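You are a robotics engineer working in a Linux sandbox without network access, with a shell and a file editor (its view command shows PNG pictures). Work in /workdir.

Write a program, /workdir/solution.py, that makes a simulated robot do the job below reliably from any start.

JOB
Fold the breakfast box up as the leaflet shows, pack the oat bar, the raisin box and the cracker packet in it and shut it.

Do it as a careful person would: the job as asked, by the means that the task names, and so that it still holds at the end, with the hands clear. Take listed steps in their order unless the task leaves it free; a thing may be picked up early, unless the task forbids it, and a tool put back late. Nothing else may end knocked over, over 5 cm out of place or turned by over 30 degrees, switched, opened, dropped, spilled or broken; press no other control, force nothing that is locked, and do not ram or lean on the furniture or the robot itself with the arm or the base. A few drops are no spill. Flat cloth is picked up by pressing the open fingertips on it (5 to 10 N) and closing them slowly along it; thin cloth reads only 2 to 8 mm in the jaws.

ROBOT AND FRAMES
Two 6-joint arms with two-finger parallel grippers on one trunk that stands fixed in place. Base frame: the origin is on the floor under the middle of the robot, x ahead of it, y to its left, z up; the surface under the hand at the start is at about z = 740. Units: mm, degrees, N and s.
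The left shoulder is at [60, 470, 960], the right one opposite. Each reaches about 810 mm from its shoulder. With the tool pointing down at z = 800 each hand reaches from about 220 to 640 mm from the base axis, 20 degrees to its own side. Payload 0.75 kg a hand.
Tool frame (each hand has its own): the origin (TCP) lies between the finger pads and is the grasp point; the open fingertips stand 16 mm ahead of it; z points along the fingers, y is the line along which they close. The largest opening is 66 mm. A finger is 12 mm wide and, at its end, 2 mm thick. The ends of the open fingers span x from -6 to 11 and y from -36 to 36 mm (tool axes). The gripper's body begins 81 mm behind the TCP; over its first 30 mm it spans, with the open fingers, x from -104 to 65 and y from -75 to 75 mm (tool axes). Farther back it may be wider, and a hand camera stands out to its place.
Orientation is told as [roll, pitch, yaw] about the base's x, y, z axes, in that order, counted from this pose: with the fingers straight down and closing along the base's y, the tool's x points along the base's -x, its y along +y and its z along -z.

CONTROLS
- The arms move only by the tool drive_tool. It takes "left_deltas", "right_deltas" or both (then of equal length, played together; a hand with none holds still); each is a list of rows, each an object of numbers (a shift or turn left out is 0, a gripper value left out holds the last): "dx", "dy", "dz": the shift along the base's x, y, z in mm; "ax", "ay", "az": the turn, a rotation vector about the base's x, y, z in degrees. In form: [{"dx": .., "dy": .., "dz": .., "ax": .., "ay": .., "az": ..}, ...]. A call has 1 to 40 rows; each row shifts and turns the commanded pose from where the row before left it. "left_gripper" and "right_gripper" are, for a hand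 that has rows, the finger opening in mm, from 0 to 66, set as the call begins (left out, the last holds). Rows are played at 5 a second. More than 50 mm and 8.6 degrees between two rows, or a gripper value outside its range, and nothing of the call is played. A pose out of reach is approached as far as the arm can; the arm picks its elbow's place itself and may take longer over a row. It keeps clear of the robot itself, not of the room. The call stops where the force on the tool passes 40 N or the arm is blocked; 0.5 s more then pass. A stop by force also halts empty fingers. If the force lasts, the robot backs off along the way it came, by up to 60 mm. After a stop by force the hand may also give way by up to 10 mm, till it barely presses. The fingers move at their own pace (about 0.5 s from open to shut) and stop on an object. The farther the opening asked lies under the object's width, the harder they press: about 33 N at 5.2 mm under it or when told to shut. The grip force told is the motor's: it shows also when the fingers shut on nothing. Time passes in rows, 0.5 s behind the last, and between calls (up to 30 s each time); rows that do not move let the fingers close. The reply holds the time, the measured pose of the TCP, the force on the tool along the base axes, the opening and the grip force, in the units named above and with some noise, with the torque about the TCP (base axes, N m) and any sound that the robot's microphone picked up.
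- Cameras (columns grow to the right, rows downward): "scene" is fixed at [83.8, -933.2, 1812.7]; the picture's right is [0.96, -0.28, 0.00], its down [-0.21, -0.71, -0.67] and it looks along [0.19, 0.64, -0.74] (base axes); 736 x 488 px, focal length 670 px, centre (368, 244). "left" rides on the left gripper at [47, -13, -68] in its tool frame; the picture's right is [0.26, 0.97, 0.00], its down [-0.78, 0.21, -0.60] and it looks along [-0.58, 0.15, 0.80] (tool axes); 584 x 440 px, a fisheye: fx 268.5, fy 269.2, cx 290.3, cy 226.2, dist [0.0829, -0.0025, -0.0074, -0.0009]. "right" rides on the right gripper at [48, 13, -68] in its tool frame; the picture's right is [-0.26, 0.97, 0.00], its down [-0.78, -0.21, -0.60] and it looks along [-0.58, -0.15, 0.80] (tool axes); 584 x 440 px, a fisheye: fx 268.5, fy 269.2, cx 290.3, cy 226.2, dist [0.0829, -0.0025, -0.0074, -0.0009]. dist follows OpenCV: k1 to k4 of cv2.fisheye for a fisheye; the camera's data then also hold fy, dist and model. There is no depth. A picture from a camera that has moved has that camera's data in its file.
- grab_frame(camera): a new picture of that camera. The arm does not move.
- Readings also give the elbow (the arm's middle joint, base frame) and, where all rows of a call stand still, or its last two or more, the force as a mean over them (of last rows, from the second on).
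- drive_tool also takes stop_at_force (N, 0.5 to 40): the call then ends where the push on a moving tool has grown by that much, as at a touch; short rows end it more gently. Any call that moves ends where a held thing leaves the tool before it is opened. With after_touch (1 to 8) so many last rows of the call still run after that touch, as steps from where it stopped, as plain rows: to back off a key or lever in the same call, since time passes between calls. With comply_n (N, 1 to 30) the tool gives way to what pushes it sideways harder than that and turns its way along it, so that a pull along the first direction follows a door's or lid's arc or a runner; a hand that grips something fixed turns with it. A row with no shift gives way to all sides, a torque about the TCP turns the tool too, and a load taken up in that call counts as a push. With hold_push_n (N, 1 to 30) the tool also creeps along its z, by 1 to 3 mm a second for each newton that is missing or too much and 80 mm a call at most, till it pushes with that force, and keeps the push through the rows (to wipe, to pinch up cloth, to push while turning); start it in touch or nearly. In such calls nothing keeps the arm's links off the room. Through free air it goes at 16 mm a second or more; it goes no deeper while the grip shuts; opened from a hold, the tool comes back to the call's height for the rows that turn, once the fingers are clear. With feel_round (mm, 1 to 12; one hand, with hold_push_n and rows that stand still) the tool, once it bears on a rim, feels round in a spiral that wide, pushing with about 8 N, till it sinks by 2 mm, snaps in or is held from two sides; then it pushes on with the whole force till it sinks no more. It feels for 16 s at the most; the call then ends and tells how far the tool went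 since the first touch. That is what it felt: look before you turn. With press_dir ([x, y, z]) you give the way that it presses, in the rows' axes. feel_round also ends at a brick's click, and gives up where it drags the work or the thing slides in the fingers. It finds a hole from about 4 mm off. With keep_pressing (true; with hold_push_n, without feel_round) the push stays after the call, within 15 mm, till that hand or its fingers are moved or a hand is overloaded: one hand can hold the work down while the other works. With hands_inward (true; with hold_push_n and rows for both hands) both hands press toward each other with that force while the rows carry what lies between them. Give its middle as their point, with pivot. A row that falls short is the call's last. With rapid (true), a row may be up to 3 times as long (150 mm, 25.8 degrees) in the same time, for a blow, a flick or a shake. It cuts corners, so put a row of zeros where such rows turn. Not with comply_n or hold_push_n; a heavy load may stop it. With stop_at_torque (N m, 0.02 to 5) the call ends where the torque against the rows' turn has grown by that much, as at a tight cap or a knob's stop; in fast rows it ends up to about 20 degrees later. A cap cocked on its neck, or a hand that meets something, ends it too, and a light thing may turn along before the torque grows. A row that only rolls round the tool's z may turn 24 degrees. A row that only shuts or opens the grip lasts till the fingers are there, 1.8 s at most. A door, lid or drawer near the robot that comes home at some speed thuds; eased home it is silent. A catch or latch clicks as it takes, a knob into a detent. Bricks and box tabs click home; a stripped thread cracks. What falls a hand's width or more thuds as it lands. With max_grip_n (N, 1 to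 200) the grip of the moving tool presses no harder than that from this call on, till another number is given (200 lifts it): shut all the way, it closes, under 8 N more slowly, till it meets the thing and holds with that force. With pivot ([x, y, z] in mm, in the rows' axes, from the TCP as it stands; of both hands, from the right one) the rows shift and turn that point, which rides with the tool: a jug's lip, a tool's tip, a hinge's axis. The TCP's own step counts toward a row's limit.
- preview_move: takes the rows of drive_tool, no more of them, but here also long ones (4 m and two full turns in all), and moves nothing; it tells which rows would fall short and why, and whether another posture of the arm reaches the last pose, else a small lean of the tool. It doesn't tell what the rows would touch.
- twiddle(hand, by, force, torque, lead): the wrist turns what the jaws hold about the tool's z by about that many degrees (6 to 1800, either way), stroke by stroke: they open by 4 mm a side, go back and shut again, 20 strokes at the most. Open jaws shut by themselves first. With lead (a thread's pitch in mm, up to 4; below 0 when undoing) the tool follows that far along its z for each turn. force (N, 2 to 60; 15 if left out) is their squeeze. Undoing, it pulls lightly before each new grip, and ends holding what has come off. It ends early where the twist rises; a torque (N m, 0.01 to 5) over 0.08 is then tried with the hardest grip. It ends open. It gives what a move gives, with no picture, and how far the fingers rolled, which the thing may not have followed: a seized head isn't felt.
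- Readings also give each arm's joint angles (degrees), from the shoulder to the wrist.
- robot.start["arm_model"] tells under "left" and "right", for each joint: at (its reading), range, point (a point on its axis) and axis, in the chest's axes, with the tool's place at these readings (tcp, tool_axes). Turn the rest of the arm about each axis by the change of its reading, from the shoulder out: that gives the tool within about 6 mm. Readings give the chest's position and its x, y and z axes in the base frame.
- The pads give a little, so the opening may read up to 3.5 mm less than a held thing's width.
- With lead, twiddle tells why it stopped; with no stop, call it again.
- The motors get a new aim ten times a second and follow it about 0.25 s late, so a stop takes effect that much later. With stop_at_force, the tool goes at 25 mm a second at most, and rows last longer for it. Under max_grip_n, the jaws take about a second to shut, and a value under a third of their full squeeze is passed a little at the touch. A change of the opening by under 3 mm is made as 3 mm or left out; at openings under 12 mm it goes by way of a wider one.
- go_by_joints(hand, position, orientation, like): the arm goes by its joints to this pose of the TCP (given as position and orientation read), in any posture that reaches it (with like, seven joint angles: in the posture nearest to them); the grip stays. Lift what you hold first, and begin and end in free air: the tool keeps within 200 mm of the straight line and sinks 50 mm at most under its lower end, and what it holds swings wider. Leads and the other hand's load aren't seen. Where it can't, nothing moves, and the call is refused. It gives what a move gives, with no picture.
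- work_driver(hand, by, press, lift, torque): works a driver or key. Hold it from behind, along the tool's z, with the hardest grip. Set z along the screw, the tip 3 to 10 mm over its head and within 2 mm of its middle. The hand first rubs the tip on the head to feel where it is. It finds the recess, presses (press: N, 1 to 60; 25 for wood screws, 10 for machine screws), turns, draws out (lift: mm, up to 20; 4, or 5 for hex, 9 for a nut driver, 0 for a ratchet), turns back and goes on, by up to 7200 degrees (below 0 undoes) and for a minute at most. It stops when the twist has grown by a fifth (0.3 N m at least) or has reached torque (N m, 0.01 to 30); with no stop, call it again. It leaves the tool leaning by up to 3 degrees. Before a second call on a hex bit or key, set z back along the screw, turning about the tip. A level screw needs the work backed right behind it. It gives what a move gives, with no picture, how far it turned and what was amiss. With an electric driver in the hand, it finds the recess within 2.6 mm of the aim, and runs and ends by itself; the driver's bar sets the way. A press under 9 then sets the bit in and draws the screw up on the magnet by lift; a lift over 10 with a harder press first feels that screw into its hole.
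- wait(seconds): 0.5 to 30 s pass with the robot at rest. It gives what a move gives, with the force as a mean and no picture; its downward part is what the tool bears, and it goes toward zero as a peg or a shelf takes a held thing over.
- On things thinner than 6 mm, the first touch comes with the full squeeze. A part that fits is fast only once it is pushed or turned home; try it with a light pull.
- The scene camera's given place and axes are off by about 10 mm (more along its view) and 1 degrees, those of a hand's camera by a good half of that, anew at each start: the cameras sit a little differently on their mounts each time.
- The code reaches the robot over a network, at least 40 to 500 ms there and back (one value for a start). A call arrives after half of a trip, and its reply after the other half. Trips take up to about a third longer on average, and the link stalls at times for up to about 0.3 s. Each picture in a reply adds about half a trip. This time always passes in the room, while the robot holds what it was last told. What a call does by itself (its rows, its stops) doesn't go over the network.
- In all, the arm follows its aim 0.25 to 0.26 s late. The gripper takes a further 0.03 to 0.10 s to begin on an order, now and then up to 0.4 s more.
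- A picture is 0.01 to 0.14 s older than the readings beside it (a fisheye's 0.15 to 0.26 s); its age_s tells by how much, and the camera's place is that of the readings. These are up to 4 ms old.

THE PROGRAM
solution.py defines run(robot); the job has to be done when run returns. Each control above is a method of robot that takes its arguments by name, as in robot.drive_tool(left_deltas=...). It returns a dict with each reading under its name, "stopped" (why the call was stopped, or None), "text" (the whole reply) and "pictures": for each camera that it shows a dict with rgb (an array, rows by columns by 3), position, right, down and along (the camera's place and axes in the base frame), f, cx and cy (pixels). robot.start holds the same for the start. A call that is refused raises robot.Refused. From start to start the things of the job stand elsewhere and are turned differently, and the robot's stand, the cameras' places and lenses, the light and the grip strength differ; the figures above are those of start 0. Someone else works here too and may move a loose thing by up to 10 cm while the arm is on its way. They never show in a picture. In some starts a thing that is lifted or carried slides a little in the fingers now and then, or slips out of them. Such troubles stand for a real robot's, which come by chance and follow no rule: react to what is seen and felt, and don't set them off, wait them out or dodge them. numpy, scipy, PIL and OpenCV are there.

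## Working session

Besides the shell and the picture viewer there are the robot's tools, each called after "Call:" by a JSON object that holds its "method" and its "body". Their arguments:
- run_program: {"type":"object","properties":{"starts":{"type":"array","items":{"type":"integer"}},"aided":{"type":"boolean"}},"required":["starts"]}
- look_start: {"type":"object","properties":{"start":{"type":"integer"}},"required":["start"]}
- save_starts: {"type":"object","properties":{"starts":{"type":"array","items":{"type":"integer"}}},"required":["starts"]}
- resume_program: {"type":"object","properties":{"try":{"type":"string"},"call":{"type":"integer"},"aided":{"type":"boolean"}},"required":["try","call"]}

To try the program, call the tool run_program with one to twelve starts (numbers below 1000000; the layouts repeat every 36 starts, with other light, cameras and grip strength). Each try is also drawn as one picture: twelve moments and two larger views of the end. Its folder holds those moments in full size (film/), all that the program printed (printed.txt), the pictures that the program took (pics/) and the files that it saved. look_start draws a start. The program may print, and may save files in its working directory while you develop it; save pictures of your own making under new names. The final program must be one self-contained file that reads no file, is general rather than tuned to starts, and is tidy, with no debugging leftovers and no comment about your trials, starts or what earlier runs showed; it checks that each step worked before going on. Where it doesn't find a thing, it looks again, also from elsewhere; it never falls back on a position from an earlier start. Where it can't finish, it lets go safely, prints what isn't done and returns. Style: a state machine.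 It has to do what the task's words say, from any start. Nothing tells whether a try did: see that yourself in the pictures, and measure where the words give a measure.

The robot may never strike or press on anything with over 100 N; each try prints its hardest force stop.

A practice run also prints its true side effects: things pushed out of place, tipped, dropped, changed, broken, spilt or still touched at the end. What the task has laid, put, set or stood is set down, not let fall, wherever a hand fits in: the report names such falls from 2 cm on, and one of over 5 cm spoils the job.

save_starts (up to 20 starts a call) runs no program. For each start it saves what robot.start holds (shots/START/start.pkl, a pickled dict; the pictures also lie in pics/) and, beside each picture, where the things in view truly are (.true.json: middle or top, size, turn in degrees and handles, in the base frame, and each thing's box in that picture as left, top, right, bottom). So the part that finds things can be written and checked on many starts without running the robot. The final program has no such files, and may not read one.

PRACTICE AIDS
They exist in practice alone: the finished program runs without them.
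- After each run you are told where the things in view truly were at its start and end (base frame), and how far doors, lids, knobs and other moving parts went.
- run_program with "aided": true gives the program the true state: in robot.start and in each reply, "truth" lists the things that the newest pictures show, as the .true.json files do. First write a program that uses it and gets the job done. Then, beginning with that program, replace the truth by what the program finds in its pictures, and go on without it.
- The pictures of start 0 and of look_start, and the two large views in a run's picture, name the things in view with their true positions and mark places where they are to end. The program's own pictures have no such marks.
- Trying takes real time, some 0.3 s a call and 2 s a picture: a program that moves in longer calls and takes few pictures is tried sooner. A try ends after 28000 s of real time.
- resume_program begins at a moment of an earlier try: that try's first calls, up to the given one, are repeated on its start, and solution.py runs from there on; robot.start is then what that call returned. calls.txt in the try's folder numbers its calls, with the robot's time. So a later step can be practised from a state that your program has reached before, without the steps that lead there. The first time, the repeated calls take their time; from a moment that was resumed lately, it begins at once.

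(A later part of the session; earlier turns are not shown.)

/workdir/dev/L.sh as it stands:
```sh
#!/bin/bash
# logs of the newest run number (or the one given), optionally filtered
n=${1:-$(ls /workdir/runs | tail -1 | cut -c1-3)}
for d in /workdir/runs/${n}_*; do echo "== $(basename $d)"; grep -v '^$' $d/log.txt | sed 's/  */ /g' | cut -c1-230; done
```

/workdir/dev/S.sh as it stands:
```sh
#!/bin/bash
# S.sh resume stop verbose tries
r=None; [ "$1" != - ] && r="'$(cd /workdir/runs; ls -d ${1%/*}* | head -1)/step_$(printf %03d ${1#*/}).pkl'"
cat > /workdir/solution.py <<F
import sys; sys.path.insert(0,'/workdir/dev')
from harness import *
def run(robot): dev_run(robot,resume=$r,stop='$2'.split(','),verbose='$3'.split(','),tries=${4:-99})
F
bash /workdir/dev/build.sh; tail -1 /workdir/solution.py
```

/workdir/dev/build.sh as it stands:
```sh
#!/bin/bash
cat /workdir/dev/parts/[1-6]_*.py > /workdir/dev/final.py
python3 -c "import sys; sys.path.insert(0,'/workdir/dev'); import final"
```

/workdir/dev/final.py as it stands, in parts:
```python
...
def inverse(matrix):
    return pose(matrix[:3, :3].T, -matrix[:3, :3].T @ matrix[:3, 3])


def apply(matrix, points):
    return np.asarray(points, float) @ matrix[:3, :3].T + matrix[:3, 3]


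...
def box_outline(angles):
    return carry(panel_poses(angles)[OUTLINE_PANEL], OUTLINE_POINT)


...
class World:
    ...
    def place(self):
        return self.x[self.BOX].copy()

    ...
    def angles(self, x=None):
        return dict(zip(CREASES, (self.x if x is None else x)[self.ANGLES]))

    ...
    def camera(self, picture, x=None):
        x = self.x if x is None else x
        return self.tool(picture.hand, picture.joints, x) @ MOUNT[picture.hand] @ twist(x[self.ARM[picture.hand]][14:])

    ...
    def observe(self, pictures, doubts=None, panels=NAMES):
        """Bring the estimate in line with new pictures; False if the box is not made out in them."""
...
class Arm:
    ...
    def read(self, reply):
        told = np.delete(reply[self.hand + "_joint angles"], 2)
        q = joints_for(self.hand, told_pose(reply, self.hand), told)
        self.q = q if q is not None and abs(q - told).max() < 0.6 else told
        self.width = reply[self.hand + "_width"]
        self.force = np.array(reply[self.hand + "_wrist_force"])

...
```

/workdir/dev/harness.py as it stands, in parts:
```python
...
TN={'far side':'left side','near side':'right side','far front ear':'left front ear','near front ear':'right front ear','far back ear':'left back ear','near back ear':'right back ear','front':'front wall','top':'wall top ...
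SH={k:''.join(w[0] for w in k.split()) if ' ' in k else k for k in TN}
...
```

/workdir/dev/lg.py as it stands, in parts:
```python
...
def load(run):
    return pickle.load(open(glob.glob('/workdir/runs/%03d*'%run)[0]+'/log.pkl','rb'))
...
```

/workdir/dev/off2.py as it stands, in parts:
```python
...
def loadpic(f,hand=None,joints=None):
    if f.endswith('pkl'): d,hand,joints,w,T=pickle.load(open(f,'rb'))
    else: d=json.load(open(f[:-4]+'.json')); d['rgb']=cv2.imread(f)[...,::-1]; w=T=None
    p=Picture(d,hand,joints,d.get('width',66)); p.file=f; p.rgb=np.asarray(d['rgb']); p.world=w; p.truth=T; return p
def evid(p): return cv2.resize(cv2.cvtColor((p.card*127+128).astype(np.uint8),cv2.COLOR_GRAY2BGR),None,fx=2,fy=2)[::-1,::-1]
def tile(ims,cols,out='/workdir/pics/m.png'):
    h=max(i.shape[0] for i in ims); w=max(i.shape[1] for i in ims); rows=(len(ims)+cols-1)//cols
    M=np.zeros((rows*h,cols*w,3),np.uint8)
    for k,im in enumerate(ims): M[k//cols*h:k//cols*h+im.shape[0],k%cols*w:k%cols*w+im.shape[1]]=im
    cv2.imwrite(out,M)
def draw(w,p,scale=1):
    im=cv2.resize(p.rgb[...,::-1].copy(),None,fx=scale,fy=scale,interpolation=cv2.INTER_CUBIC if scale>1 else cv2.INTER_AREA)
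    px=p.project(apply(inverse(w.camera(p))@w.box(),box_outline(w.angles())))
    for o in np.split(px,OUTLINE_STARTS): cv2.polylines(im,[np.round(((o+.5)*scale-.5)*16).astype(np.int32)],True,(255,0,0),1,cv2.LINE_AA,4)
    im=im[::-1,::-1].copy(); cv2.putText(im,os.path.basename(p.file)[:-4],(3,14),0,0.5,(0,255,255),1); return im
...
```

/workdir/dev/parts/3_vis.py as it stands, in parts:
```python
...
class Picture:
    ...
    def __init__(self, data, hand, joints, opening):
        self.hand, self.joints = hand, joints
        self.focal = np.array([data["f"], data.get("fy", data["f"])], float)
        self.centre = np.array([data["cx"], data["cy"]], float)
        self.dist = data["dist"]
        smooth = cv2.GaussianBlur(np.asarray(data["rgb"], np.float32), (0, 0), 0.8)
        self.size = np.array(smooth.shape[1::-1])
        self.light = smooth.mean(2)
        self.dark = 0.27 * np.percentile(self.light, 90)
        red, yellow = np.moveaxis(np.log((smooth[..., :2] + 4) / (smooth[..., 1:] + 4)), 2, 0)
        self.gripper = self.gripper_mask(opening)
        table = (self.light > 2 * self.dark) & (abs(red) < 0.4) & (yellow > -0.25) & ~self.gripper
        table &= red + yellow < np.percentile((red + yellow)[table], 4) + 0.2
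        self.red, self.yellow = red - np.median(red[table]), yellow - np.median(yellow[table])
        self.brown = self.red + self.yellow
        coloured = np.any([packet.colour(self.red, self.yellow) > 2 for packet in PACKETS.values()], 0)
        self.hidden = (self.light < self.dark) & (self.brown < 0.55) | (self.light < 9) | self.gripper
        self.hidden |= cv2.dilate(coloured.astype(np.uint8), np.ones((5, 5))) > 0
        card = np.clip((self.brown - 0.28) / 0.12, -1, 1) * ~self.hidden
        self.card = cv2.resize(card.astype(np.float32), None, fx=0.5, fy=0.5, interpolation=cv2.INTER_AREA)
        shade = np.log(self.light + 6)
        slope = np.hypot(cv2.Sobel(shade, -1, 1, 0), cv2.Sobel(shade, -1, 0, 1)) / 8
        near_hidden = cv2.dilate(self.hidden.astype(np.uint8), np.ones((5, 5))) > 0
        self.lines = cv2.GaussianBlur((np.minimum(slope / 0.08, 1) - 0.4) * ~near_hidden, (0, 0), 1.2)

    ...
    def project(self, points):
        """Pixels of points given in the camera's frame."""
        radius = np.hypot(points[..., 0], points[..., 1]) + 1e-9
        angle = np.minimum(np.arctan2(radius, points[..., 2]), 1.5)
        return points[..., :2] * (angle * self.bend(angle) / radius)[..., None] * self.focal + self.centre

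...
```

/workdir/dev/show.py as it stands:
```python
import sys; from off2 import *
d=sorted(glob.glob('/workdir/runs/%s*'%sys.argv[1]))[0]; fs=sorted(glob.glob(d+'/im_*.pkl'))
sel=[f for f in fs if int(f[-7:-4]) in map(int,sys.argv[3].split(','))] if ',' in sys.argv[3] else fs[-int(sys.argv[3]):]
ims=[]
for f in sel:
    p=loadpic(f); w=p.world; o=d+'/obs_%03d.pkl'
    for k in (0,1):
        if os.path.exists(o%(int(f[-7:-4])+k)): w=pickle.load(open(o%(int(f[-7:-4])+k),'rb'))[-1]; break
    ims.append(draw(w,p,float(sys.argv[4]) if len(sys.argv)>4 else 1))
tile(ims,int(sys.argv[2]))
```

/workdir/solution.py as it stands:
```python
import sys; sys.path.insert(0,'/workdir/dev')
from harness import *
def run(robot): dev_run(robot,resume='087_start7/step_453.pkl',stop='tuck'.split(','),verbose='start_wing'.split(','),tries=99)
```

Call:
{"method": "resume_program", "body": {"try": "runs/087_start7", "call": 453, "aided": true}}

```text
start 7: the program crashed; ended at 842 s after 0 calls; force stops 1, the hardest at 40 N; side effects: none; picture: runs/088_start7/film.png
truly, at the start (base frame, mm): breakfast box middle [345.0, -253.0, 741.0], turned -167.0 degrees; oat bar middle [371.0, 179.0, 750.0], turned 144.0 degrees; breakfast box inside top [345.0, -254.0, 743.0], turned -167.0 degrees; raisin box middle [502.0, 145.0, 749.0], turned 68.0 degrees; cracker packet middle [398.0, 76.0, 750.0], turned -170.0 degrees; breakfast box front wall middle [316.0, -130.0, 741.0], turned to -0.0 degrees (shut 90.0, open 0.0); breakfast box wall top middle [310.0, -104.0, 741.0], turned to -0.0 degrees (shut 90.0, open 0.0); breakfast box inner wall middle [304.0, -77.0, 741.0], turned to 0.0 degrees (shut 90.0, open 0.0); breakfast box right front ear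 middle [199.0, -156.0, 741.0], turned to -0.0 degrees (shut 90.0, open 0.0); breakfast box left front ear middle [433.0, -101.0, 741.0], turned to -0.0 degrees (shut 90.0, open 0.0); breakfast box right side middle [227.0, -280.0, 741.0], turned to 0.0 degrees (shut 90.0, open 0.0); breakfast box left side middle [462.0, -226.0, 741.0], turned to 0.0 degrees (shut 90.0, open 0.0); breakfast box back wall middle [373.0, -375.0, 741.0], turned to -0.0 degrees (shut 90.0, open 0.0); breakfast box right back ear middle [255.0, -402.0, 741.0], turned to 0.0 degrees (shut 90.0, open 0.0); breakfast box left back ear middle [490.0, -348.0, 741.0], turned to 0.0 degrees (shut 90.0, open 0.0); leaflet middle [692.0, -207.0, 873.0], turned -79.0 degrees
truly, at the end (base frame, mm): breakfast box middle [388.0, 144.0, 741.0], turned 179.0 degrees; oat bar middle [376.0, 349.0, 750.0], turned 179.0 degrees; breakfast box inside top [388.0, 142.0, 743.0], turned 179.0 degrees; raisin box middle [600.0, 345.0, 749.0], turned 179.0 degrees; cracker packet middle [493.0, 338.0, 750.0], turned 180.0 degrees; breakfast box lid flap middle [383.0, -206.0, 822.0], turned to 0.9 degrees (shut 90.0, open 0.0); breakfast box wall top middle [390.0, 242.0, 790.0], turned to 79.9 degrees (shut 90.0, open 0.0); breakfast box lid middle [385.0, -95.0, 787.0], turned to -1.7 degrees (shut 90.0, open 0.0); breakfast box right lid wing middle [292.0, -91.0, 806.0], turned to 87.5 degrees (shut 90.0, open 0.0); breakfast box front wall middle [390.0, 245.0, 766.0], turned to 89.5 degrees (shut 90.0, open 0.0); breakfast box inner wall middle [390.0, 238.0, 767.0], turned to 99.1 degrees (shut 90.0, open 0.0); breakfast box left lid wing middle [496.0, -100.0, 788.0], turned to 0.6 degrees (shut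 90.0, open 0.0); breakfast box left front ear middle [457.0, 241.0, 766.0], turned to 89.6 degrees (shut 90.0, open 0.0); breakfast box right front ear middle [323.0, 243.0, 765.0], turned to 89.6 degrees (shut 90.0, open 0.0); breakfast box left side middle [485.0, 142.0, 766.0], turned to 89.9 degrees (shut 90.0, open 0.0); breakfast box right side middle [292.0, 145.0, 766.0], turned to 90.5 degrees (shut 90.0, open 0.0)
truly, parts that move: breakfast box front wall turns from 90 (shut) to 0 (open) degrees: -0 at the start, -0.2 to 90.6 on the way, 89.5 at the end; breakfast box wall top turns from 90 (shut) to 0 (open) degrees: -0 at the start, -0.8 to 97.9 on the way, 79.9 at the end; breakfast box inner wall turns from 90 (shut) to 0 (open) degrees: 0 at the start, 0 to 112.9 on the way, 99.1 at the end; breakfast box right front ear turns from 90 (shut) to 0 (open) degrees: -0 at the start, -77 to 164.2 on the way, 89.6 at the end; breakfast box left front ear turns from 90 (shut) to 0 (open) degrees: -0 at the start, -76.9 to 165.9 on the way, 89.6 at the end; breakfast box right side turns from 90 (shut) to 0 (open) degrees: 0 at the start, 0 to 160.7 on the way, 90.5 at the end; breakfast box left side turns from 90 (shut) to 0 (open) degrees: 0 at the start, 0 to 160.7 on the way, 89.9 at the end; breakfast box back wall turns from 90 (shut) to 0 (open) degrees: -0 at the start, -0.7 to 80.8 on the way, 19.4 at the end
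Traceback (most recent call last):
  File "solution.py", line 3, in run
    def run(robot): dev_run(robot,resume='087_start7/step_453.pkl',stop='tuck'.split(','),verbose='start_wing'.split(','),tries=99)
                    ~~~~~~~^^^^^^^^^^^^^^^^^^^^^^^^^^^^^^^^^^^^^^^^^^^^^^^^^^^^^^^^^^^^^^^^^^^^^^^^^^^^^^^^^^^^^^^^^^^^^^^^^^^^^^^^
  File "/workdir/dev/harness.py", line 94, in dev_run
    d,P.n,T=pickle.load(open('/workdir/runs/'+resume,'rb')); J.__dict__.update(d); P.truth=T
                        ~~~~^^^^^^^^^^^^^^^^^^^^^^^^^^^^^^
FileNotFoundError: [Errno 2] No such file or directory: '/workdir/runs/087_start7/step_453.pkl'
```

```bash
cd /workdir; bash dev/L.sh; cd dev; python3 show.py 087_start7 2 336,337 1.3
```

```text
== 088_start7
```

View /workdir/pics/m.png

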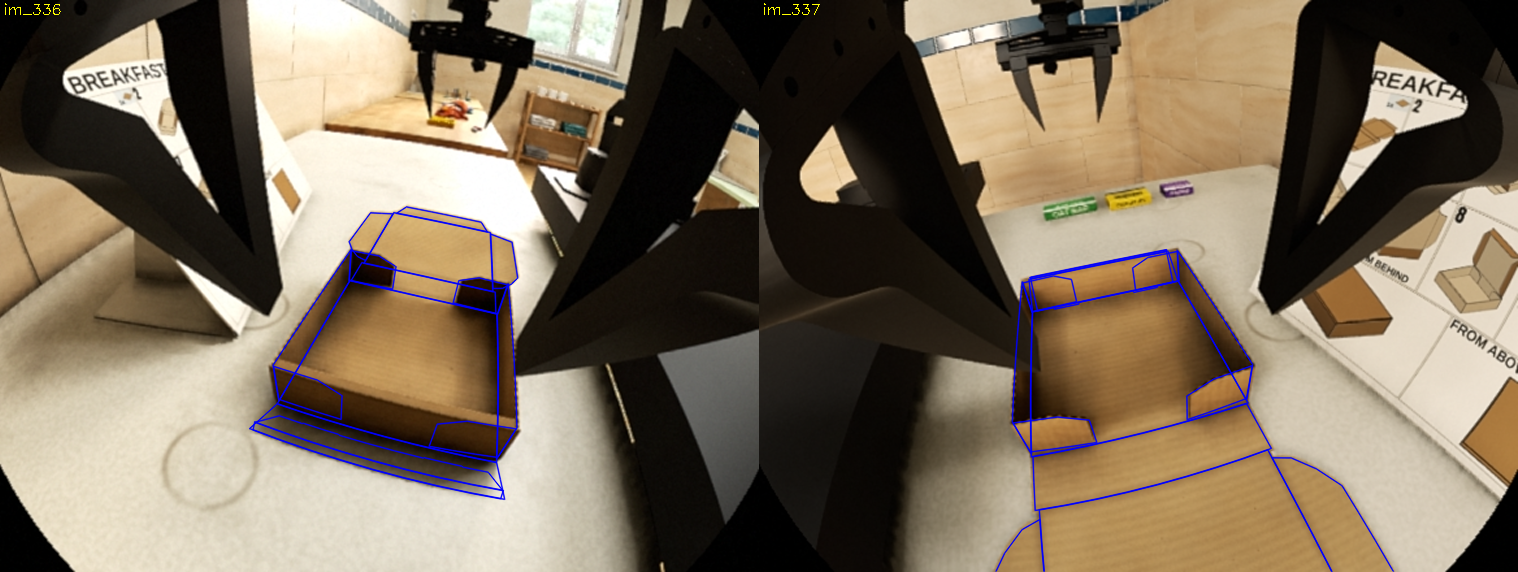

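```bash
cd /workdir/dev; cat > t30.py <<'E'
from off2 import *
ims=[]
for f in('087_start7/im_336','087_start7/im_604','087_start7/im_318'):
    p=loadpic('/workdir/runs/'+f+'.pkl'); ims+=[draw(p.world,p,0.85),cv2.resize(evid(p),None,fx=.85,fy=.85)]
    if '336' in f:
        for r in range(50,125,6): print(r,p.rgb[r,290],'%.2f %.2f'%(p.red[r,290],p.yellow[r,290]),'%.0f'%p.dark)
tile(ims[::2]+ims[1::2],3)
E
ls ../runs/087_start7/im_* | tail -12 | xargs -n1 basename | tr '\n' ' '; ls ../runs/087_start7/step_4* | xargs -n1 basename | tr '\n' ' '; sed -i 's/im_604/im_602/' t30.py; python3 t30.py
```

```text
im_572.pkl im_574.pkl im_577.pkl im_586.pkl im_588.pkl im_591.pkl im_600.pkl im_602.pkl im_608.pkl im_609.pkl im_630.pkl im_631.pkl step_400.pkl step_409.pkl step_439.pkl step_450.pkl step_461.pkl step_472.pkl step_483.pkl step_494.pkl 50 [229 222 207] -0.00 -0.02 61
56 [229 222 207] -0.01 -0.02 61
62 [228 222 206] -0.01 -0.02 61
68 [230 223 208] -0.01 -0.02 61
74 [190 182 162] 0.01 0.02 61
80 [88 74 55] 0.12 0.20 61
86 [74 62 42] 0.13 0.27 61
92 [58 46 29] 0.17 0.33 61
98 [38 29 18] 0.20 0.40 61
104 [13  7  1] 0.41 0.59 61
110 [32 14  2] 0.63 0.97 61
116 [49 26  6] 0.52 1.02 61
122 [62 36  9] 0.48 1.03 61
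```

View /workdir/pics/m.png

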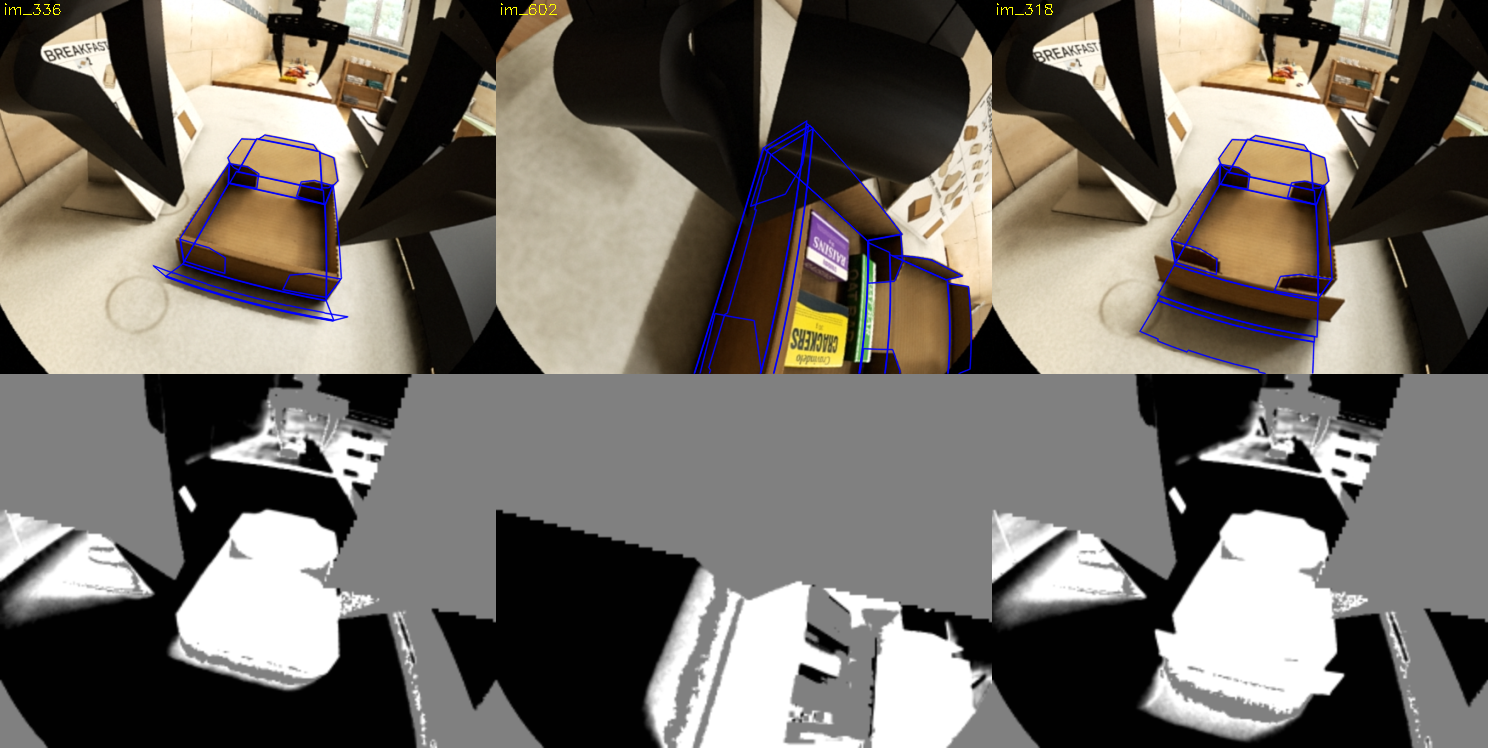

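```bash
cd /workdir/dev; cat > t31.py <<'E'
from off2 import *
bins=[-1,0.2,0.5,0.9,1.4,2.0,2.6,4]
print(bins)
for run in('087_start1','087_start7','087_start8','087_start9','080_start5','086_start5'):
  for hand in HANDS:
    C=[];Tb=[]
    for f in sorted(glob.glob('/workdir/runs/%s/obs_*.pkl'%run))[-22:]:
        b,pics,doubts,panels,T,w=pickle.load(open(f,'rb'))
        if len(pics)<2: continue
        ang=w.angles()
        for k,v in TN.items():
            t=T.get('breakfast box '+v)
            if t and k not in('near front ear','far front ear'): ang[k]=t['now']
        if ang['back']>60: continue
        p=loadpic(*[q for q in pics if q[1]==hand][0])
        px=p.project(apply(inverse(w.camera(p))@w.box(),box_outline(ang))); m=np.zeros(p.light.shape,np.uint8)
        for o in np.split(px,OUTLINE_STARTS): cv2.fillPoly(m,[np.round(o).astype(np.int32)],1)
        rays=p.rays(np.mgrid[0:584,0:440].T)@w.camera(p)[:3,:3].T; hit=w.camera(p)[:3,3]+rays*((TABLE-w.camera(p)[2,3])/np.minimum(rays[...,2:],-1e-3))
        ontab=(hit[...,0]>270)&(hit[...,0]<530)&(abs(hit[...,1]+50)<360)
        ok=~(cv2.dilate((p.gripper|(p.light<9)|((p.light<p.dark)&(p.brown<0.15))).astype(np.uint8),np.ones((9,9)))>0)
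        col=cv2.dilate(np.any([P.colour(p.red,p.yellow)>2 for P in PACKETS.values()],0).astype(np.uint8),np.ones((9,9)))>0; ok&=~col
        dk=np.log((p.dark/0.27)/(p.light+4))
        i=(cv2.erode(m,np.ones((9,9)))>0)&ok; o=(cv2.dilate(m,np.ones((9,9)))==0)&(cv2.dilate(m,np.ones((71,71)))>0)&ok&ontab
        C.append(np.c_[dk[i],p.brown[i]]);Tb.append(np.c_[dk[o],p.brown[o]])
    if not C: continue
    C=np.vstack(C);Tb=np.vstack(Tb)
    f=lambda A,q:' '.join('%5.2f'%np.percentile(A[m,1],q) if (m:=(A[:,0]>a)&(A[:,0]<=b)).sum()>300 else '    -' for a,b in zip(bins,bins[1:]))
    print(run,hand[0],'card10',f(C,10),'| table90',f(Tb,90))
E
python3 t31.py
```

```text
[-1, 0.2, 0.5, 0.9, 1.4, 2.0, 2.6, 4]
087_start1 l card10  0.44  0.49  0.55  0.60  0.72  0.55     - | table90  0.03  0.08  0.19  0.36  0.49  0.68     -
087_start1 r card10  0.49  0.53  0.57  0.61  0.47  0.55     - | table90  0.05  0.10  0.14     -     -     -     -
087_start7 l card10 -0.15  0.51  0.58  0.68  0.90  1.32     - | table90  0.06  0.14  0.36  0.49  0.64  0.83     -
087_start7 r card10     -  0.51  0.59  0.70  0.47  1.11     - | table90  0.04  0.17     -     -     -     -     -
087_start8 l card10     -  0.47  0.52  0.58  0.78  1.14     - | table90  0.01  0.07  0.21  0.39  0.50  0.70     -
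087_start8 r card10     -  0.47  0.54  0.59  0.70  0.65     - | table90  0.01  0.09  0.23     -     -     -     -
087_start9 l card10  0.13  0.52  0.62  0.72  1.00  1.23  1.37 | table90  0.05  0.16  0.26  0.43  0.59  0.82     -
087_start9 r card10     -  0.52  0.64  0.73  0.82  0.53     - | table90  0.04  0.14  0.15     -     -     -     -
080_start5 l card10     -  0.47  0.56  0.64  0.86  1.32     - | table90  0.03  0.09  0.25  0.47  0.58  0.76     -
080_start5 r card10     -  0.48  0.57  0.64  0.72  0.36     - | table90  0.05  0.15  0.27     -     -     -     -
086_start5 l card10 -0.03  0.51  0.56  0.63  0.82  1.21     - | table90  0.04  0.10  0.24  0.60  0.70     -     -
086_start5 r card10     -  0.52  0.55  0.59  0.69  0.44     - | table90  0.04  0.14  0.28     -     -     -     -
```

```bash
cd /workdir/dev; cat > t32.py <<'E'
from off2 import *
from multiprocessing import Pool
def one(f):
    b,pics,doubts,panels,T,w0=pickle.load(open(f,'rb'))
    if len(pics)<2 or not doubts: return None
    ps=[loadpic(*q) for q in pics]; ok=b.observe(ps,doubts,panels); out=[]
    n=max(t['n'] for t in T.values())
    for k in doubts:
        t=T.get('breakfast box '+TN[k])
        if t and t['n']>=n-1: out.append((k,b.angles()[k],t['now']))
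    return f[14:-4],ok,b.fit,b.place()-w0.place(),out
fs=[f for r in sys.argv[1].split(',') for f in sorted(glob.glob('/workdir/runs/%s*/obs_*.pkl'%r))]
R=[r for r in Pool(2).map(one,fs) if r]
E={}
for f,ok,fit,dp,out in R:
    for k,a,t in out: E.setdefault(k.split()[-1],[]).append(a-t)
    bad=['%s %.0f/%.0f'%(SH[k],a,t) for k,a,t in out if abs(a-t)>(7 if 'ear' not in k else 15)]
    if bad or not ok: print(f,ok,fit,*bad)
print(len(R),'fit',np.mean([r[2] for r in R],0),'dp',np.mean([r[3] for r in R],0),{k:'%.1f'%np.median(np.abs(v)) for k,v in E.items()})
E
time python3 t32.py 085,086,087; cp parts/3_vis.py /tmp/3_vis_old.py
python3 - <<'E'
p='parts/3_vis.py'; s=open(p).read()
s=s.replace('''        self.brown = self.red + self.yellow
''','''        tint = self.red + self.yellow
        self.brown = tint - 0.26 * np.maximum(0, np.log(bright / (self.light + 4)))
''').replace('''        self.dark = 0.27 * np.percentile(self.light, 90)
''','''        bright = np.percentile(self.light, 90)
        self.dark = 0.27 * bright
''').replace("(self.light < self.dark) & (self.brown < 0.55)","(self.light < self.dark) & (tint < 0.55)").replace("(self.brown - 0.28) / 0.12","(self.brown - 0.23) / 0.12")
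open(p,'w').write(s)
E
bash build.sh; python3 t32.py 085,086,087
```

```text
085_start5/obs_485 True (np.int64(285), 318) nw 124/97
086_start5/obs_612 True (np.int64(230), 270) tuck 80/57
086_start5/obs_634 True (np.int64(257), 289) tuck 53/85
087_start1/obs_307 True (np.int64(255), 272) top 101/80
087_start7/obs_319 True (np.int64(251), 267) top 10/42
087_start7/obs_337 True (np.int64(301), 345) front 28/90 top 103/80
087_start7/obs_355 True (np.int64(265), 280) top 101/80
087_start7/obs_609 True (np.int64(284), 327) tuck 109/54
087_start7/obs_631 True (np.int64(274), 304) tuck 50/85
087_start8/obs_355 True (np.int64(266), 276) top 101/80
087_start8/obs_621 True (np.int64(344), 364) tuck 50/85
087_start9/obs_346 True (np.int64(273), 282) top 94/80 inner 109/99
79 fit [284.1 304. ] dp [-0.  0.  0.] {'lid': '1.1', 'wing': '1.7', 'tuck': '27.6', 'back': '1.3', 'ear': '1.7', 'inner': '2.1', 'front': '1.0', 'top': '20.3'}
086_start5/obs_612 True (np.int64(219), 262) tuck 77/57
086_start5/obs_634 True (np.int64(390), 409) tuck 65/85
087_start7/obs_337 True (np.int64(297), 323) top 70/80
087_start7/obs_609 True (np.int64(316), 365) tuck 109/54
087_start7/obs_631 True (np.int64(407), 433) tuck 53/85
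087_start8/obs_621 True (np.int64(346), 368) tuck 68/85
79 fit [287.9 310.7] dp [ 0.1 -0.3  0. ] {'lid': '1.4', 'wing': '2.2', 'tuck': '18.6', 'back': '1.0', 'ear': '1.4', 'inner': '1.1', 'front': '1.5', 'top': '2.5'}
real	0m33.270s
user	1m4.626s
sys	0m0.350s
```

```bash
cd /workdir; grep -h "heard" runs/0[4-8]*/log.txt 2>/dev/null | sed 's/.*heard/heard/' | sort | uniq -c; python3 - <<'E'
import pickle,glob
s=pickle.load(open(sorted(glob.glob('/workdir/shots/*/start.pkl'))[0],'rb')); print(s.keys())
E
bash dev/S.sh 087_start7/450 tuck start_wing
```

```text
      6 heard: click, click
      1 heard: click, click']
dict_keys(['stopped', 'text', 'time_s', 'left_position', 'left_orientation', 'left_wrist_force', 'left_ft_torque', 'left_width', 'left_gripper_force', 'left_joint angles', 'left_elbow', 'right_position', 'right_orientation', 'right_wrist_force', 'right_ft_torque', 'right_width', 'right_gripper_force', 'right_joint angles', 'right_elbow', 'chest position', 'chest axes', 'pictures', 'arm_model'])
def run(robot): dev_run(robot,resume='087_start7/step_450.pkl',stop='tuck'.split(','),verbose='start_wing'.split(','),tries=99)
```

Call:
{"method": "resume_program", "body": {"try": "runs/087_start7", "call": 450, "aided": true}}

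```text
start 7: the program ran to its end; ended at 1032 s after 100 calls; force stops 1, the hardest at 40 N; side effects: none; picture: runs/089_start7/film.png
truly, at the start (base frame, mm): breakfast box middle [345.0, -253.0, 741.0], turned -167.0 degrees; oat bar middle [371.0, 179.0, 750.0], turned 144.0 degrees; breakfast box inside top [345.0, -254.0, 743.0], turned -167.0 degrees; raisin box middle [502.0, 145.0, 749.0], turned 68.0 degrees; cracker packet middle [398.0, 76.0, 750.0], turned -170.0 degrees; breakfast box front wall middle [316.0, -130.0, 741.0], turned to -0.0 degrees (shut 90.0, open 0.0); breakfast box wall top middle [310.0, -104.0, 741.0], turned to -0.0 degrees (shut 90.0, open 0.0); breakfast box inner wall middle [304.0, -77.0, 741.0], turned to 0.0 degrees (shut 90.0, open 0.0); breakfast box right front ear middle [199.0, -156.0, 741.0], turned to -0.0 degrees (shut 90.0, open 0.0); breakfast box left front ear middle [433.0, -101.0, 741.0], turned to -0.0 degrees (shut 90.0, open 0.0); breakfast box right side middle [227.0, -280.0, 741.0], turned to 0.0 degrees (shut 90.0, open 0.0); breakfast box left side middle [462.0, -226.0, 741.0], turned to 0.0 degrees (shut 90.0, open 0.0); breakfast box back wall middle [373.0, -375.0, 741.0], turned to -0.0 degrees (shut 90.0, open 0.0); breakfast box right back ear middle [255.0, -402.0, 741.0], turned to 0.0 degrees (shut 90.0, open 0.0); breakfast box left back ear middle [490.0, -348.0, 741.0], turned to 0.0 degrees (shut 90.0, open 0.0); leaflet middle [692.0, -207.0, 873.0], turned -79.0 degrees
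truly, at the end (base frame, mm): breakfast box middle [369.0, 181.0, 741.0], turned -177.0 degrees; oat bar middle [376.0, 349.0, 750.0], turned 179.0 degrees; breakfast box inside top [369.0, 180.0, 743.0], turned -177.0 degrees; raisin box middle [600.0, 345.0, 749.0], turned 179.0 degrees; cracker packet middle [493.0, 338.0, 750.0], turned 180.0 degrees; breakfast box lid flap middle [385.0, -176.0, 790.0], turned to 4.8 degrees (shut 90.0, open 0.0); breakfast box wall top middle [364.0, 280.0, 790.0], turned to 80.0 degrees (shut 90.0, open 0.0); breakfast box front wall middle [364.0, 283.0, 766.0], turned to 89.5 degrees (shut 90.0, open 0.0); breakfast box inner wall middle [365.0, 276.0, 767.0], turned to 99.0 degrees (shut 90.0, open 0.0); breakfast box right lid wing middle [287.0, -66.0, 788.0], turned to 87.3 degrees (shut 90.0, open 0.0); breakfast box lid middle [380.0, -62.0, 769.0], turned to -2.1 degrees (shut 90.0, open 0.0); breakfast box left lid wing middle [491.0, -60.0, 769.0], turned to 0.8 degrees (shut 90.0, open 0.0); breakfast box left side middle [465.0, 186.0, 766.0], turned to 89.8 degrees (shut 90.0, open 0.0); breakfast box right side middle [273.0, 177.0, 766.0], turned to 90.5 degrees (shut 90.0, open 0.0); leaflet middle [693.0, -207.0, 873.0], turned -79.0 degrees; breakfast box back wall middle [375.0, 56.0, 747.0], turned to 12.2 degrees (shut 90.0, open 0.0)
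truly, parts that move: breakfast box front wall turns from 90 (shut) to 0 (open) degrees: -0 at the start, -0.2 to 90.6 on the way, 89.5 at the end; breakfast box wall top turns from 90 (shut) to 0 (open) degrees: -0 at the start, -0.8 to 97.9 on the way, 80 at the end; breakfast box inner wall turns from 90 (shut) to 0 (open) degrees: 0 at the start, 0 to 112.9 on the way, 99 at the end; breakfast box right front ear turns from 90 (shut) to 0 (open) degrees: -0 at the start, -77 to 164.2 on the way, 89.6 at the end; breakfast box left front ear turns from 90 (shut) to 0 (open) degrees: -0 at the start, -76.9 to 165.9 on the way, 89.6 at the end; breakfast box right side turns from 90 (shut) to 0 (open) degrees: 0 at the start, 0 to 160.7 on the way, 90.5 at the end; breakfast box left side turns from 90 (shut) to 0 (open) degrees: 0 at the start, 0 to 160.7 on the way, 89.8 at the end; breakfast box back wall turns from 90 (shut) to 0 (open) degrees: -0 at the start, -0.7 to 80.8 on the way, 12.2 at the end
Gave up (far wing: 9 tries). Not done: the lid's wings, the lid's flap, packing, shutting the lid.
```

```bash
cd /workdir; bash dev/L.sh
```

```text
== 089_start7
WINGS 450
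 survey 453 t841 [385 149 -0.0] err [-2.6 4.8 1.0] 281/296
 > start_wing far
 start_wing:9 456 r [97 -401 25] e [2.3 0.3 0.3] F [-3, 0, 3] w0 back=18.7 lid=-1.9 fw=0.6 388.0 143.0
 start_wing:10 457 r [117 -314 8.1] e [-0.6 -0.1 1.1] F [-6, -2, 3] w0 back=17.9 lid=-2.2 fw=0.6 380.0 160.0
 start_wing:11 458 l [51 -256 5.8] e [-1.3 2.0 -0.6] F [-9, 12, 16] w40 back=16.2 lid=-0.0 fw=0.6 384.0 156.0
 start_wing:12 459 l [51 -256 5.5] e [-1.0 1.6 -0.9] F [-12, 16, 23] w40 back=16.2 lid=0.0 fw=0.6 384.0 156.0
 start_wing:13 460 r [121 -313 15.0] e [3.1 0.5 3.9] F [0, 1, -5] w0 back=16.2 lid=0.0 fw=0.6 384.0 156.0
 start_wing:14 461 r [85 -440 60] e [0.8 -0.5 -0.4] F [7, 1, -6] w0 back=16.2 lid=0.0 fw=0.6 384.0 156.0
WINGS 462
 survey 465 t865 [374 173 1.2] err [-2.9 5.0 1.2] 313/339 back 16/(16.4) lid -1/-2.1 nw 91/87.4
 > move_box
WINGS 473
 survey 476 t887 [386 151 0.5] err [-2.5 4.6 0.5] 281/304 nw 91/87.4
 > start_wing far
 start_wing:9 479 r [95 -402 25] e [0.0 -1.1 0.2] F [-6, -1, 4] w0 back=16.3 lid=-2.2 fw=0.6 389.0 145.0
 start_wing:10 480 r [119 -314 8.4] e [0.5 -0.5 1.4] F [-7, -4, 4] w0 back=16.1 lid=-2.4 fw=0.6 381.0 162.0
 start_wing:11 481 l [52 -256 6.0] e [-0.1 2.3 -0.4] F [-10, 14, 15] w40 back=16.2 lid=-0.0 fw=0.6 385.0 156.0
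 start_wing:12 482 l [52 -256 5.7] e [0.1 1.9 -0.7] F [-2, 5, 23] w40 back=16.2 lid=-0.0 fw=0.6 385.0 156.0
 start_wing:13 483 r [121 -313 15.6] e [3.0 0.5 4.5] F [1, 0, -6] w0 back=16.2 lid=0.0 fw=0.6 385.0 156.0
 start_wing:14 484 r [86 -440 60] e [1.5 -0.1 0.1] F [7, 1, -6] w0 back=16.2 lid=0.0 fw=0.6 385.0 156.0
WINGS 485
 survey 488 t911 [375 174 2.6] err [-3.4 5.5 0.6] 312/335 back 16/(16.2) lid -1/-2.1 tuck 0/4.6 nw 91/87.4 fw -3/0.6
 > move_box
WINGS 496
 survey 499 t933 [388 151 0.5] err [-3.1 5.7 0.5] 275/292 tuck 0/4.6 nw 91/87.4 fw -3/0.6
 > start_wing far
 start_wing:9 502 r [96 -400 26] e [1.2 0.8 1.0] F [-5, 0, 4] w0 back=16.2 lid=-2.1 fw=0.6 390.0 145.0
 start_wing:10 503 r [118 -314 8.6] e [-0.2 -0.3 1.5] F [-7, -3, 3] w0 back=15.9 lid=-2.4 fw=0.6 382.0 163.0
 start_wing:11 504 l [52 -256 5.9] e [0.4 2.1 -0.5] F [-8, 12, 17] w40 back=15.6 lid=-0.0 fw=0.6 386.0 157.0
 start_wing:12 505 l [53 -257 5.7] e [1.2 1.1 -0.8] F [-12, 16, 23] w40 back=15.7 lid=0.0 fw=0.6 387.0 156.0
 start_wing:13 506 r [121 -313 15.0] e [3.1 0.7 3.9] F [0, 0, -6] w0 back=15.7 lid=0.0 fw=0.6 387.0 156.0
 start_wing:14 507 r [85 -440 60] e [0.7 -0.0 -0.3] F [7, 0, -7] w0 back=15.7 lid=0.0 fw=0.6 387.0 156.0
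WINGS 508
 survey 511 t957 [376 172 2.7] err [-3.1 5.0 0.7] 313/335 back 15/(15.6) lid -1/-2.0 tuck 0/4.9 nw 91/87.4 fw -3/0.6
 > move_box
WINGS 519
 survey 522 t980 [387 151 0.4] err [-2.8 4.8 0.4] 281/298 tuck 0/4.9 nw 92/87.3 fw -3/0.6
 > start_wing far
 start_wing:9 525 r [94 -401 25] e [-0.5 0.3 0.4] F [-6, -1, 5] w0 back=15.6 lid=-2.1 fw=0.6 390.0 146.0
 start_wing:10 526 r [121 -319 7.4] e [3.0 -5.0 0.4] F [-7, -4, 3] w0 back=15.2 lid=-1.6 fw=0.6 388.0 152.0
 start_wing:11 527 l [53 -254 6.2] e [0.6 3.6 -0.3] F [-6, 11, 18] w40 back=13.6 lid=0.0 fw=0.8 389.0 151.0
 start_wing:12 528 l [53 -255 5.9] e [1.1 3.1 -0.6] F [-5, 7, 21] w40 back=13.6 lid=0.0 fw=0.8 389.0 150.0
 start_wing:13 529 r [120 -312 15.0] e [2.0 2.1 3.9] F [1, 0, -6] w0 back=13.6 lid=0.0 fw=0.8 389.0 150.0
 start_wing:14 530 r [86 -438 60] e [1.1 1.4 -0.2] F [7, 1, -6] w0 back=13.6 lid=0.0 fw=0.8 389.0 150.0
WINGS 531
 survey 534 t1003 [379 164 1.1] err [-2.0 4.4 1.1] 282/302 back 14/(13.5) lid -2/-2.0 tuck 0/5.0 nw 91/87.3 fw -3/0.8
 > start_wing far
 start_wing:9 537 r [95 -401 25] e [-0.1 -0.1 -0.2] F [-5, -1, 4] w0 back=13.5 lid=-2.0 fw=0.8 381.0 160.0
 start_wing:10 538 r [119 -313 7.5] e [1.0 0.7 0.5] F [-7, -3, 3] w0 back=13.5 lid=-2.4 fw=0.8 373.0 176.0
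 start_wing:11 539 l [50 -257 6.0] e [-1.5 0.7 -0.5] F [-9, 12, 16] w40 back=12.6 lid=-0.0 fw=0.8 376.0 171.0
 start_wing:12 540 l [50 -257 5.7] e [-1.5 0.5 -0.7] F [-7, 11, 22] w40 back=12.6 lid=-0.0 fw=0.8 376.0 171.0
 start_wing:13 541 r [122 -311 15.2] e [3.5 2.5 4.1] F [0, 0, -6] w0 back=12.6 lid=-0.0 fw=0.8 376.0 171.0
 start_wing:14 542 r [87 -439 60] e [2.5 1.0 -0.4] F [7, 1, -6] w0 back=12.6 lid=0.0 fw=0.8 376.0 171.0
WINGS 543
 survey 546 t1027 [366 186 3.4] err [-3.0 5.1 0.4] 311/326 back 13/(12.2) lid -2/-2.1 tuck 0/4.8 nw 91/87.3 fw -3/0.8
 > let_go
PRINT Gave up (far wing: 9 tries). Not done: the lid's wings, the lid's flap, packing, shutting the lid.
END 550 t 1032.0
```

```bash
cd /workdir; ls; ls dev dev/parts; wc -l dev/parts/*; cat dev/S.sh dev/C.sh dev/build.sh
```

```text
dev
mont.py
pics
runs
shots
solution.py
start0
t1.py
t2.py
dev:
C.sh
L.sh
S.sh
W10.pkl
W17.pkl
__pycache__
build.sh
cal.pkl
crop.py
est.py
ex.py
final.py
geo.py
harness.py
job.py
lg.py
mot.py
off.py
off2.py
parts
s2.sh
scenecams.pkl
sh.sh
show.py
show.sh
t10.py
t11.py
t12.py
t13.py
t14.py
t15.py
t16.py
t17.py
t18.py
t19.py
t20.py
t21.py
t22.py
t23.py
t24.py
t25.py
t26.py
t27.py
t28.py
t29.py
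t3.py
t30.py
t31.py
t32.py
t4.py
t5.py
t6.py
t7.py
t8.py
t9.py
util.py
vis.py

dev/parts:
1_geo.py
2_box.py
3_vis.py
4_est.py
5_rig.py
6_job.py
  236 dev/parts/1_geo.py
  116 dev/parts/2_box.py
  206 dev/parts/3_vis.py
  155 dev/parts/4_est.py
  237 dev/parts/5_rig.py
  858 dev/parts/6_job.py
 1808 total
#!/bin/bash
# S.sh resume stop verbose tries
r=None; [ "$1" != - ] && r="'$(cd /workdir/runs; ls -d ${1%/*}* | head -1)/step_$(printf %03d ${1#*/}).pkl'"
cat > /workdir/solution.py <<F
import sys; sys.path.insert(0,'/workdir/dev')
from harness import *
def run(robot): dev_run(robot,resume=$r,stop='$2'.split(','),verbose='$3'.split(','),tries=${4:-99})
F
bash /workdir/dev/build.sh; tail -1 /workdir/solution.py
#!/bin/bash
# condensed logs
n=${1:-$(ls /workdir/runs | tail -1 | cut -c1-3)}
python3 - /workdir/runs/${n}_* <<'P'
import sys,re
for d in sys.argv[1:]:
    print('==',d.split('/')[-1]); out=[]
    for l in open(d+'/log.txt'):
        l=re.sub(' +',' ',l.strip())
        if l.startswith('>'):
            w=l[2:].split(); out.append('\n'*0+w[0].replace('fold_','')+''.join(':'+x[0] for x in w[1:] if x not in('right','left')))
        elif l.startswith('survey') or l.startswith('blank'):
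            m=re.search(r'^\w+ (\d+) .*err \[(.*?)\] *(tilt\d+)? *(\d+/\d+)(.*)',l)
            if not m: out.append('('+l[7:]+')'); continue
            e=[float(v) for v in m[2].split()]; s=[]
            if max(abs(e[0]),abs(e[1]))>3 or abs(e[2])>1.2: s.append('ERR[%s]'%m[2])
            if m[3]: s.append(m[3])
            for k,a,b in re.findall(r'(\w+) (-?\d+)/(-?[\d.]+)',m[5]):
                if abs(float(a)-float(b))>8: s.append('%s %s/%.0f'%(k,a,float(b)))
                elif k in('ns','fs','inner','nw','fw','tuck','front','lid') and not(k in('ns','fs') and float(b)>85 and 'ear' in ' '.join(out[-3:])): s.append('%s %.0f'%(k,float(b)))
            out.append('(%s)'%' '.join([m[1]]+s))
        elif l.startswith('STOP'): out.append('STOP%s:%s'%(l.split()[1],'left tool' if 'left the tool' in l else re.sub(r'.*\((\w)\w+ hand\).*at (\d+) N.*',r'\1\2N',l)[:40]))
        elif l.startswith('PRINT'): 
            if 'stopped in' not in l: out.append('\n  !!'+l[6:90])
        elif l.startswith('TEXT'): out.append('"'+l[5:60]+'"')
        elif l.startswith('END') or l.startswith('Trace') or 'Error' in l or l.startswith('File'): out.append(l)
    print(' '.join(out))
P
#!/bin/bash
cat /workdir/dev/parts/[1-6]_*.py > /workdir/dev/final.py
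python3 -c "import sys; sys.path.insert(0,'/workdir/dev'); import final"
```

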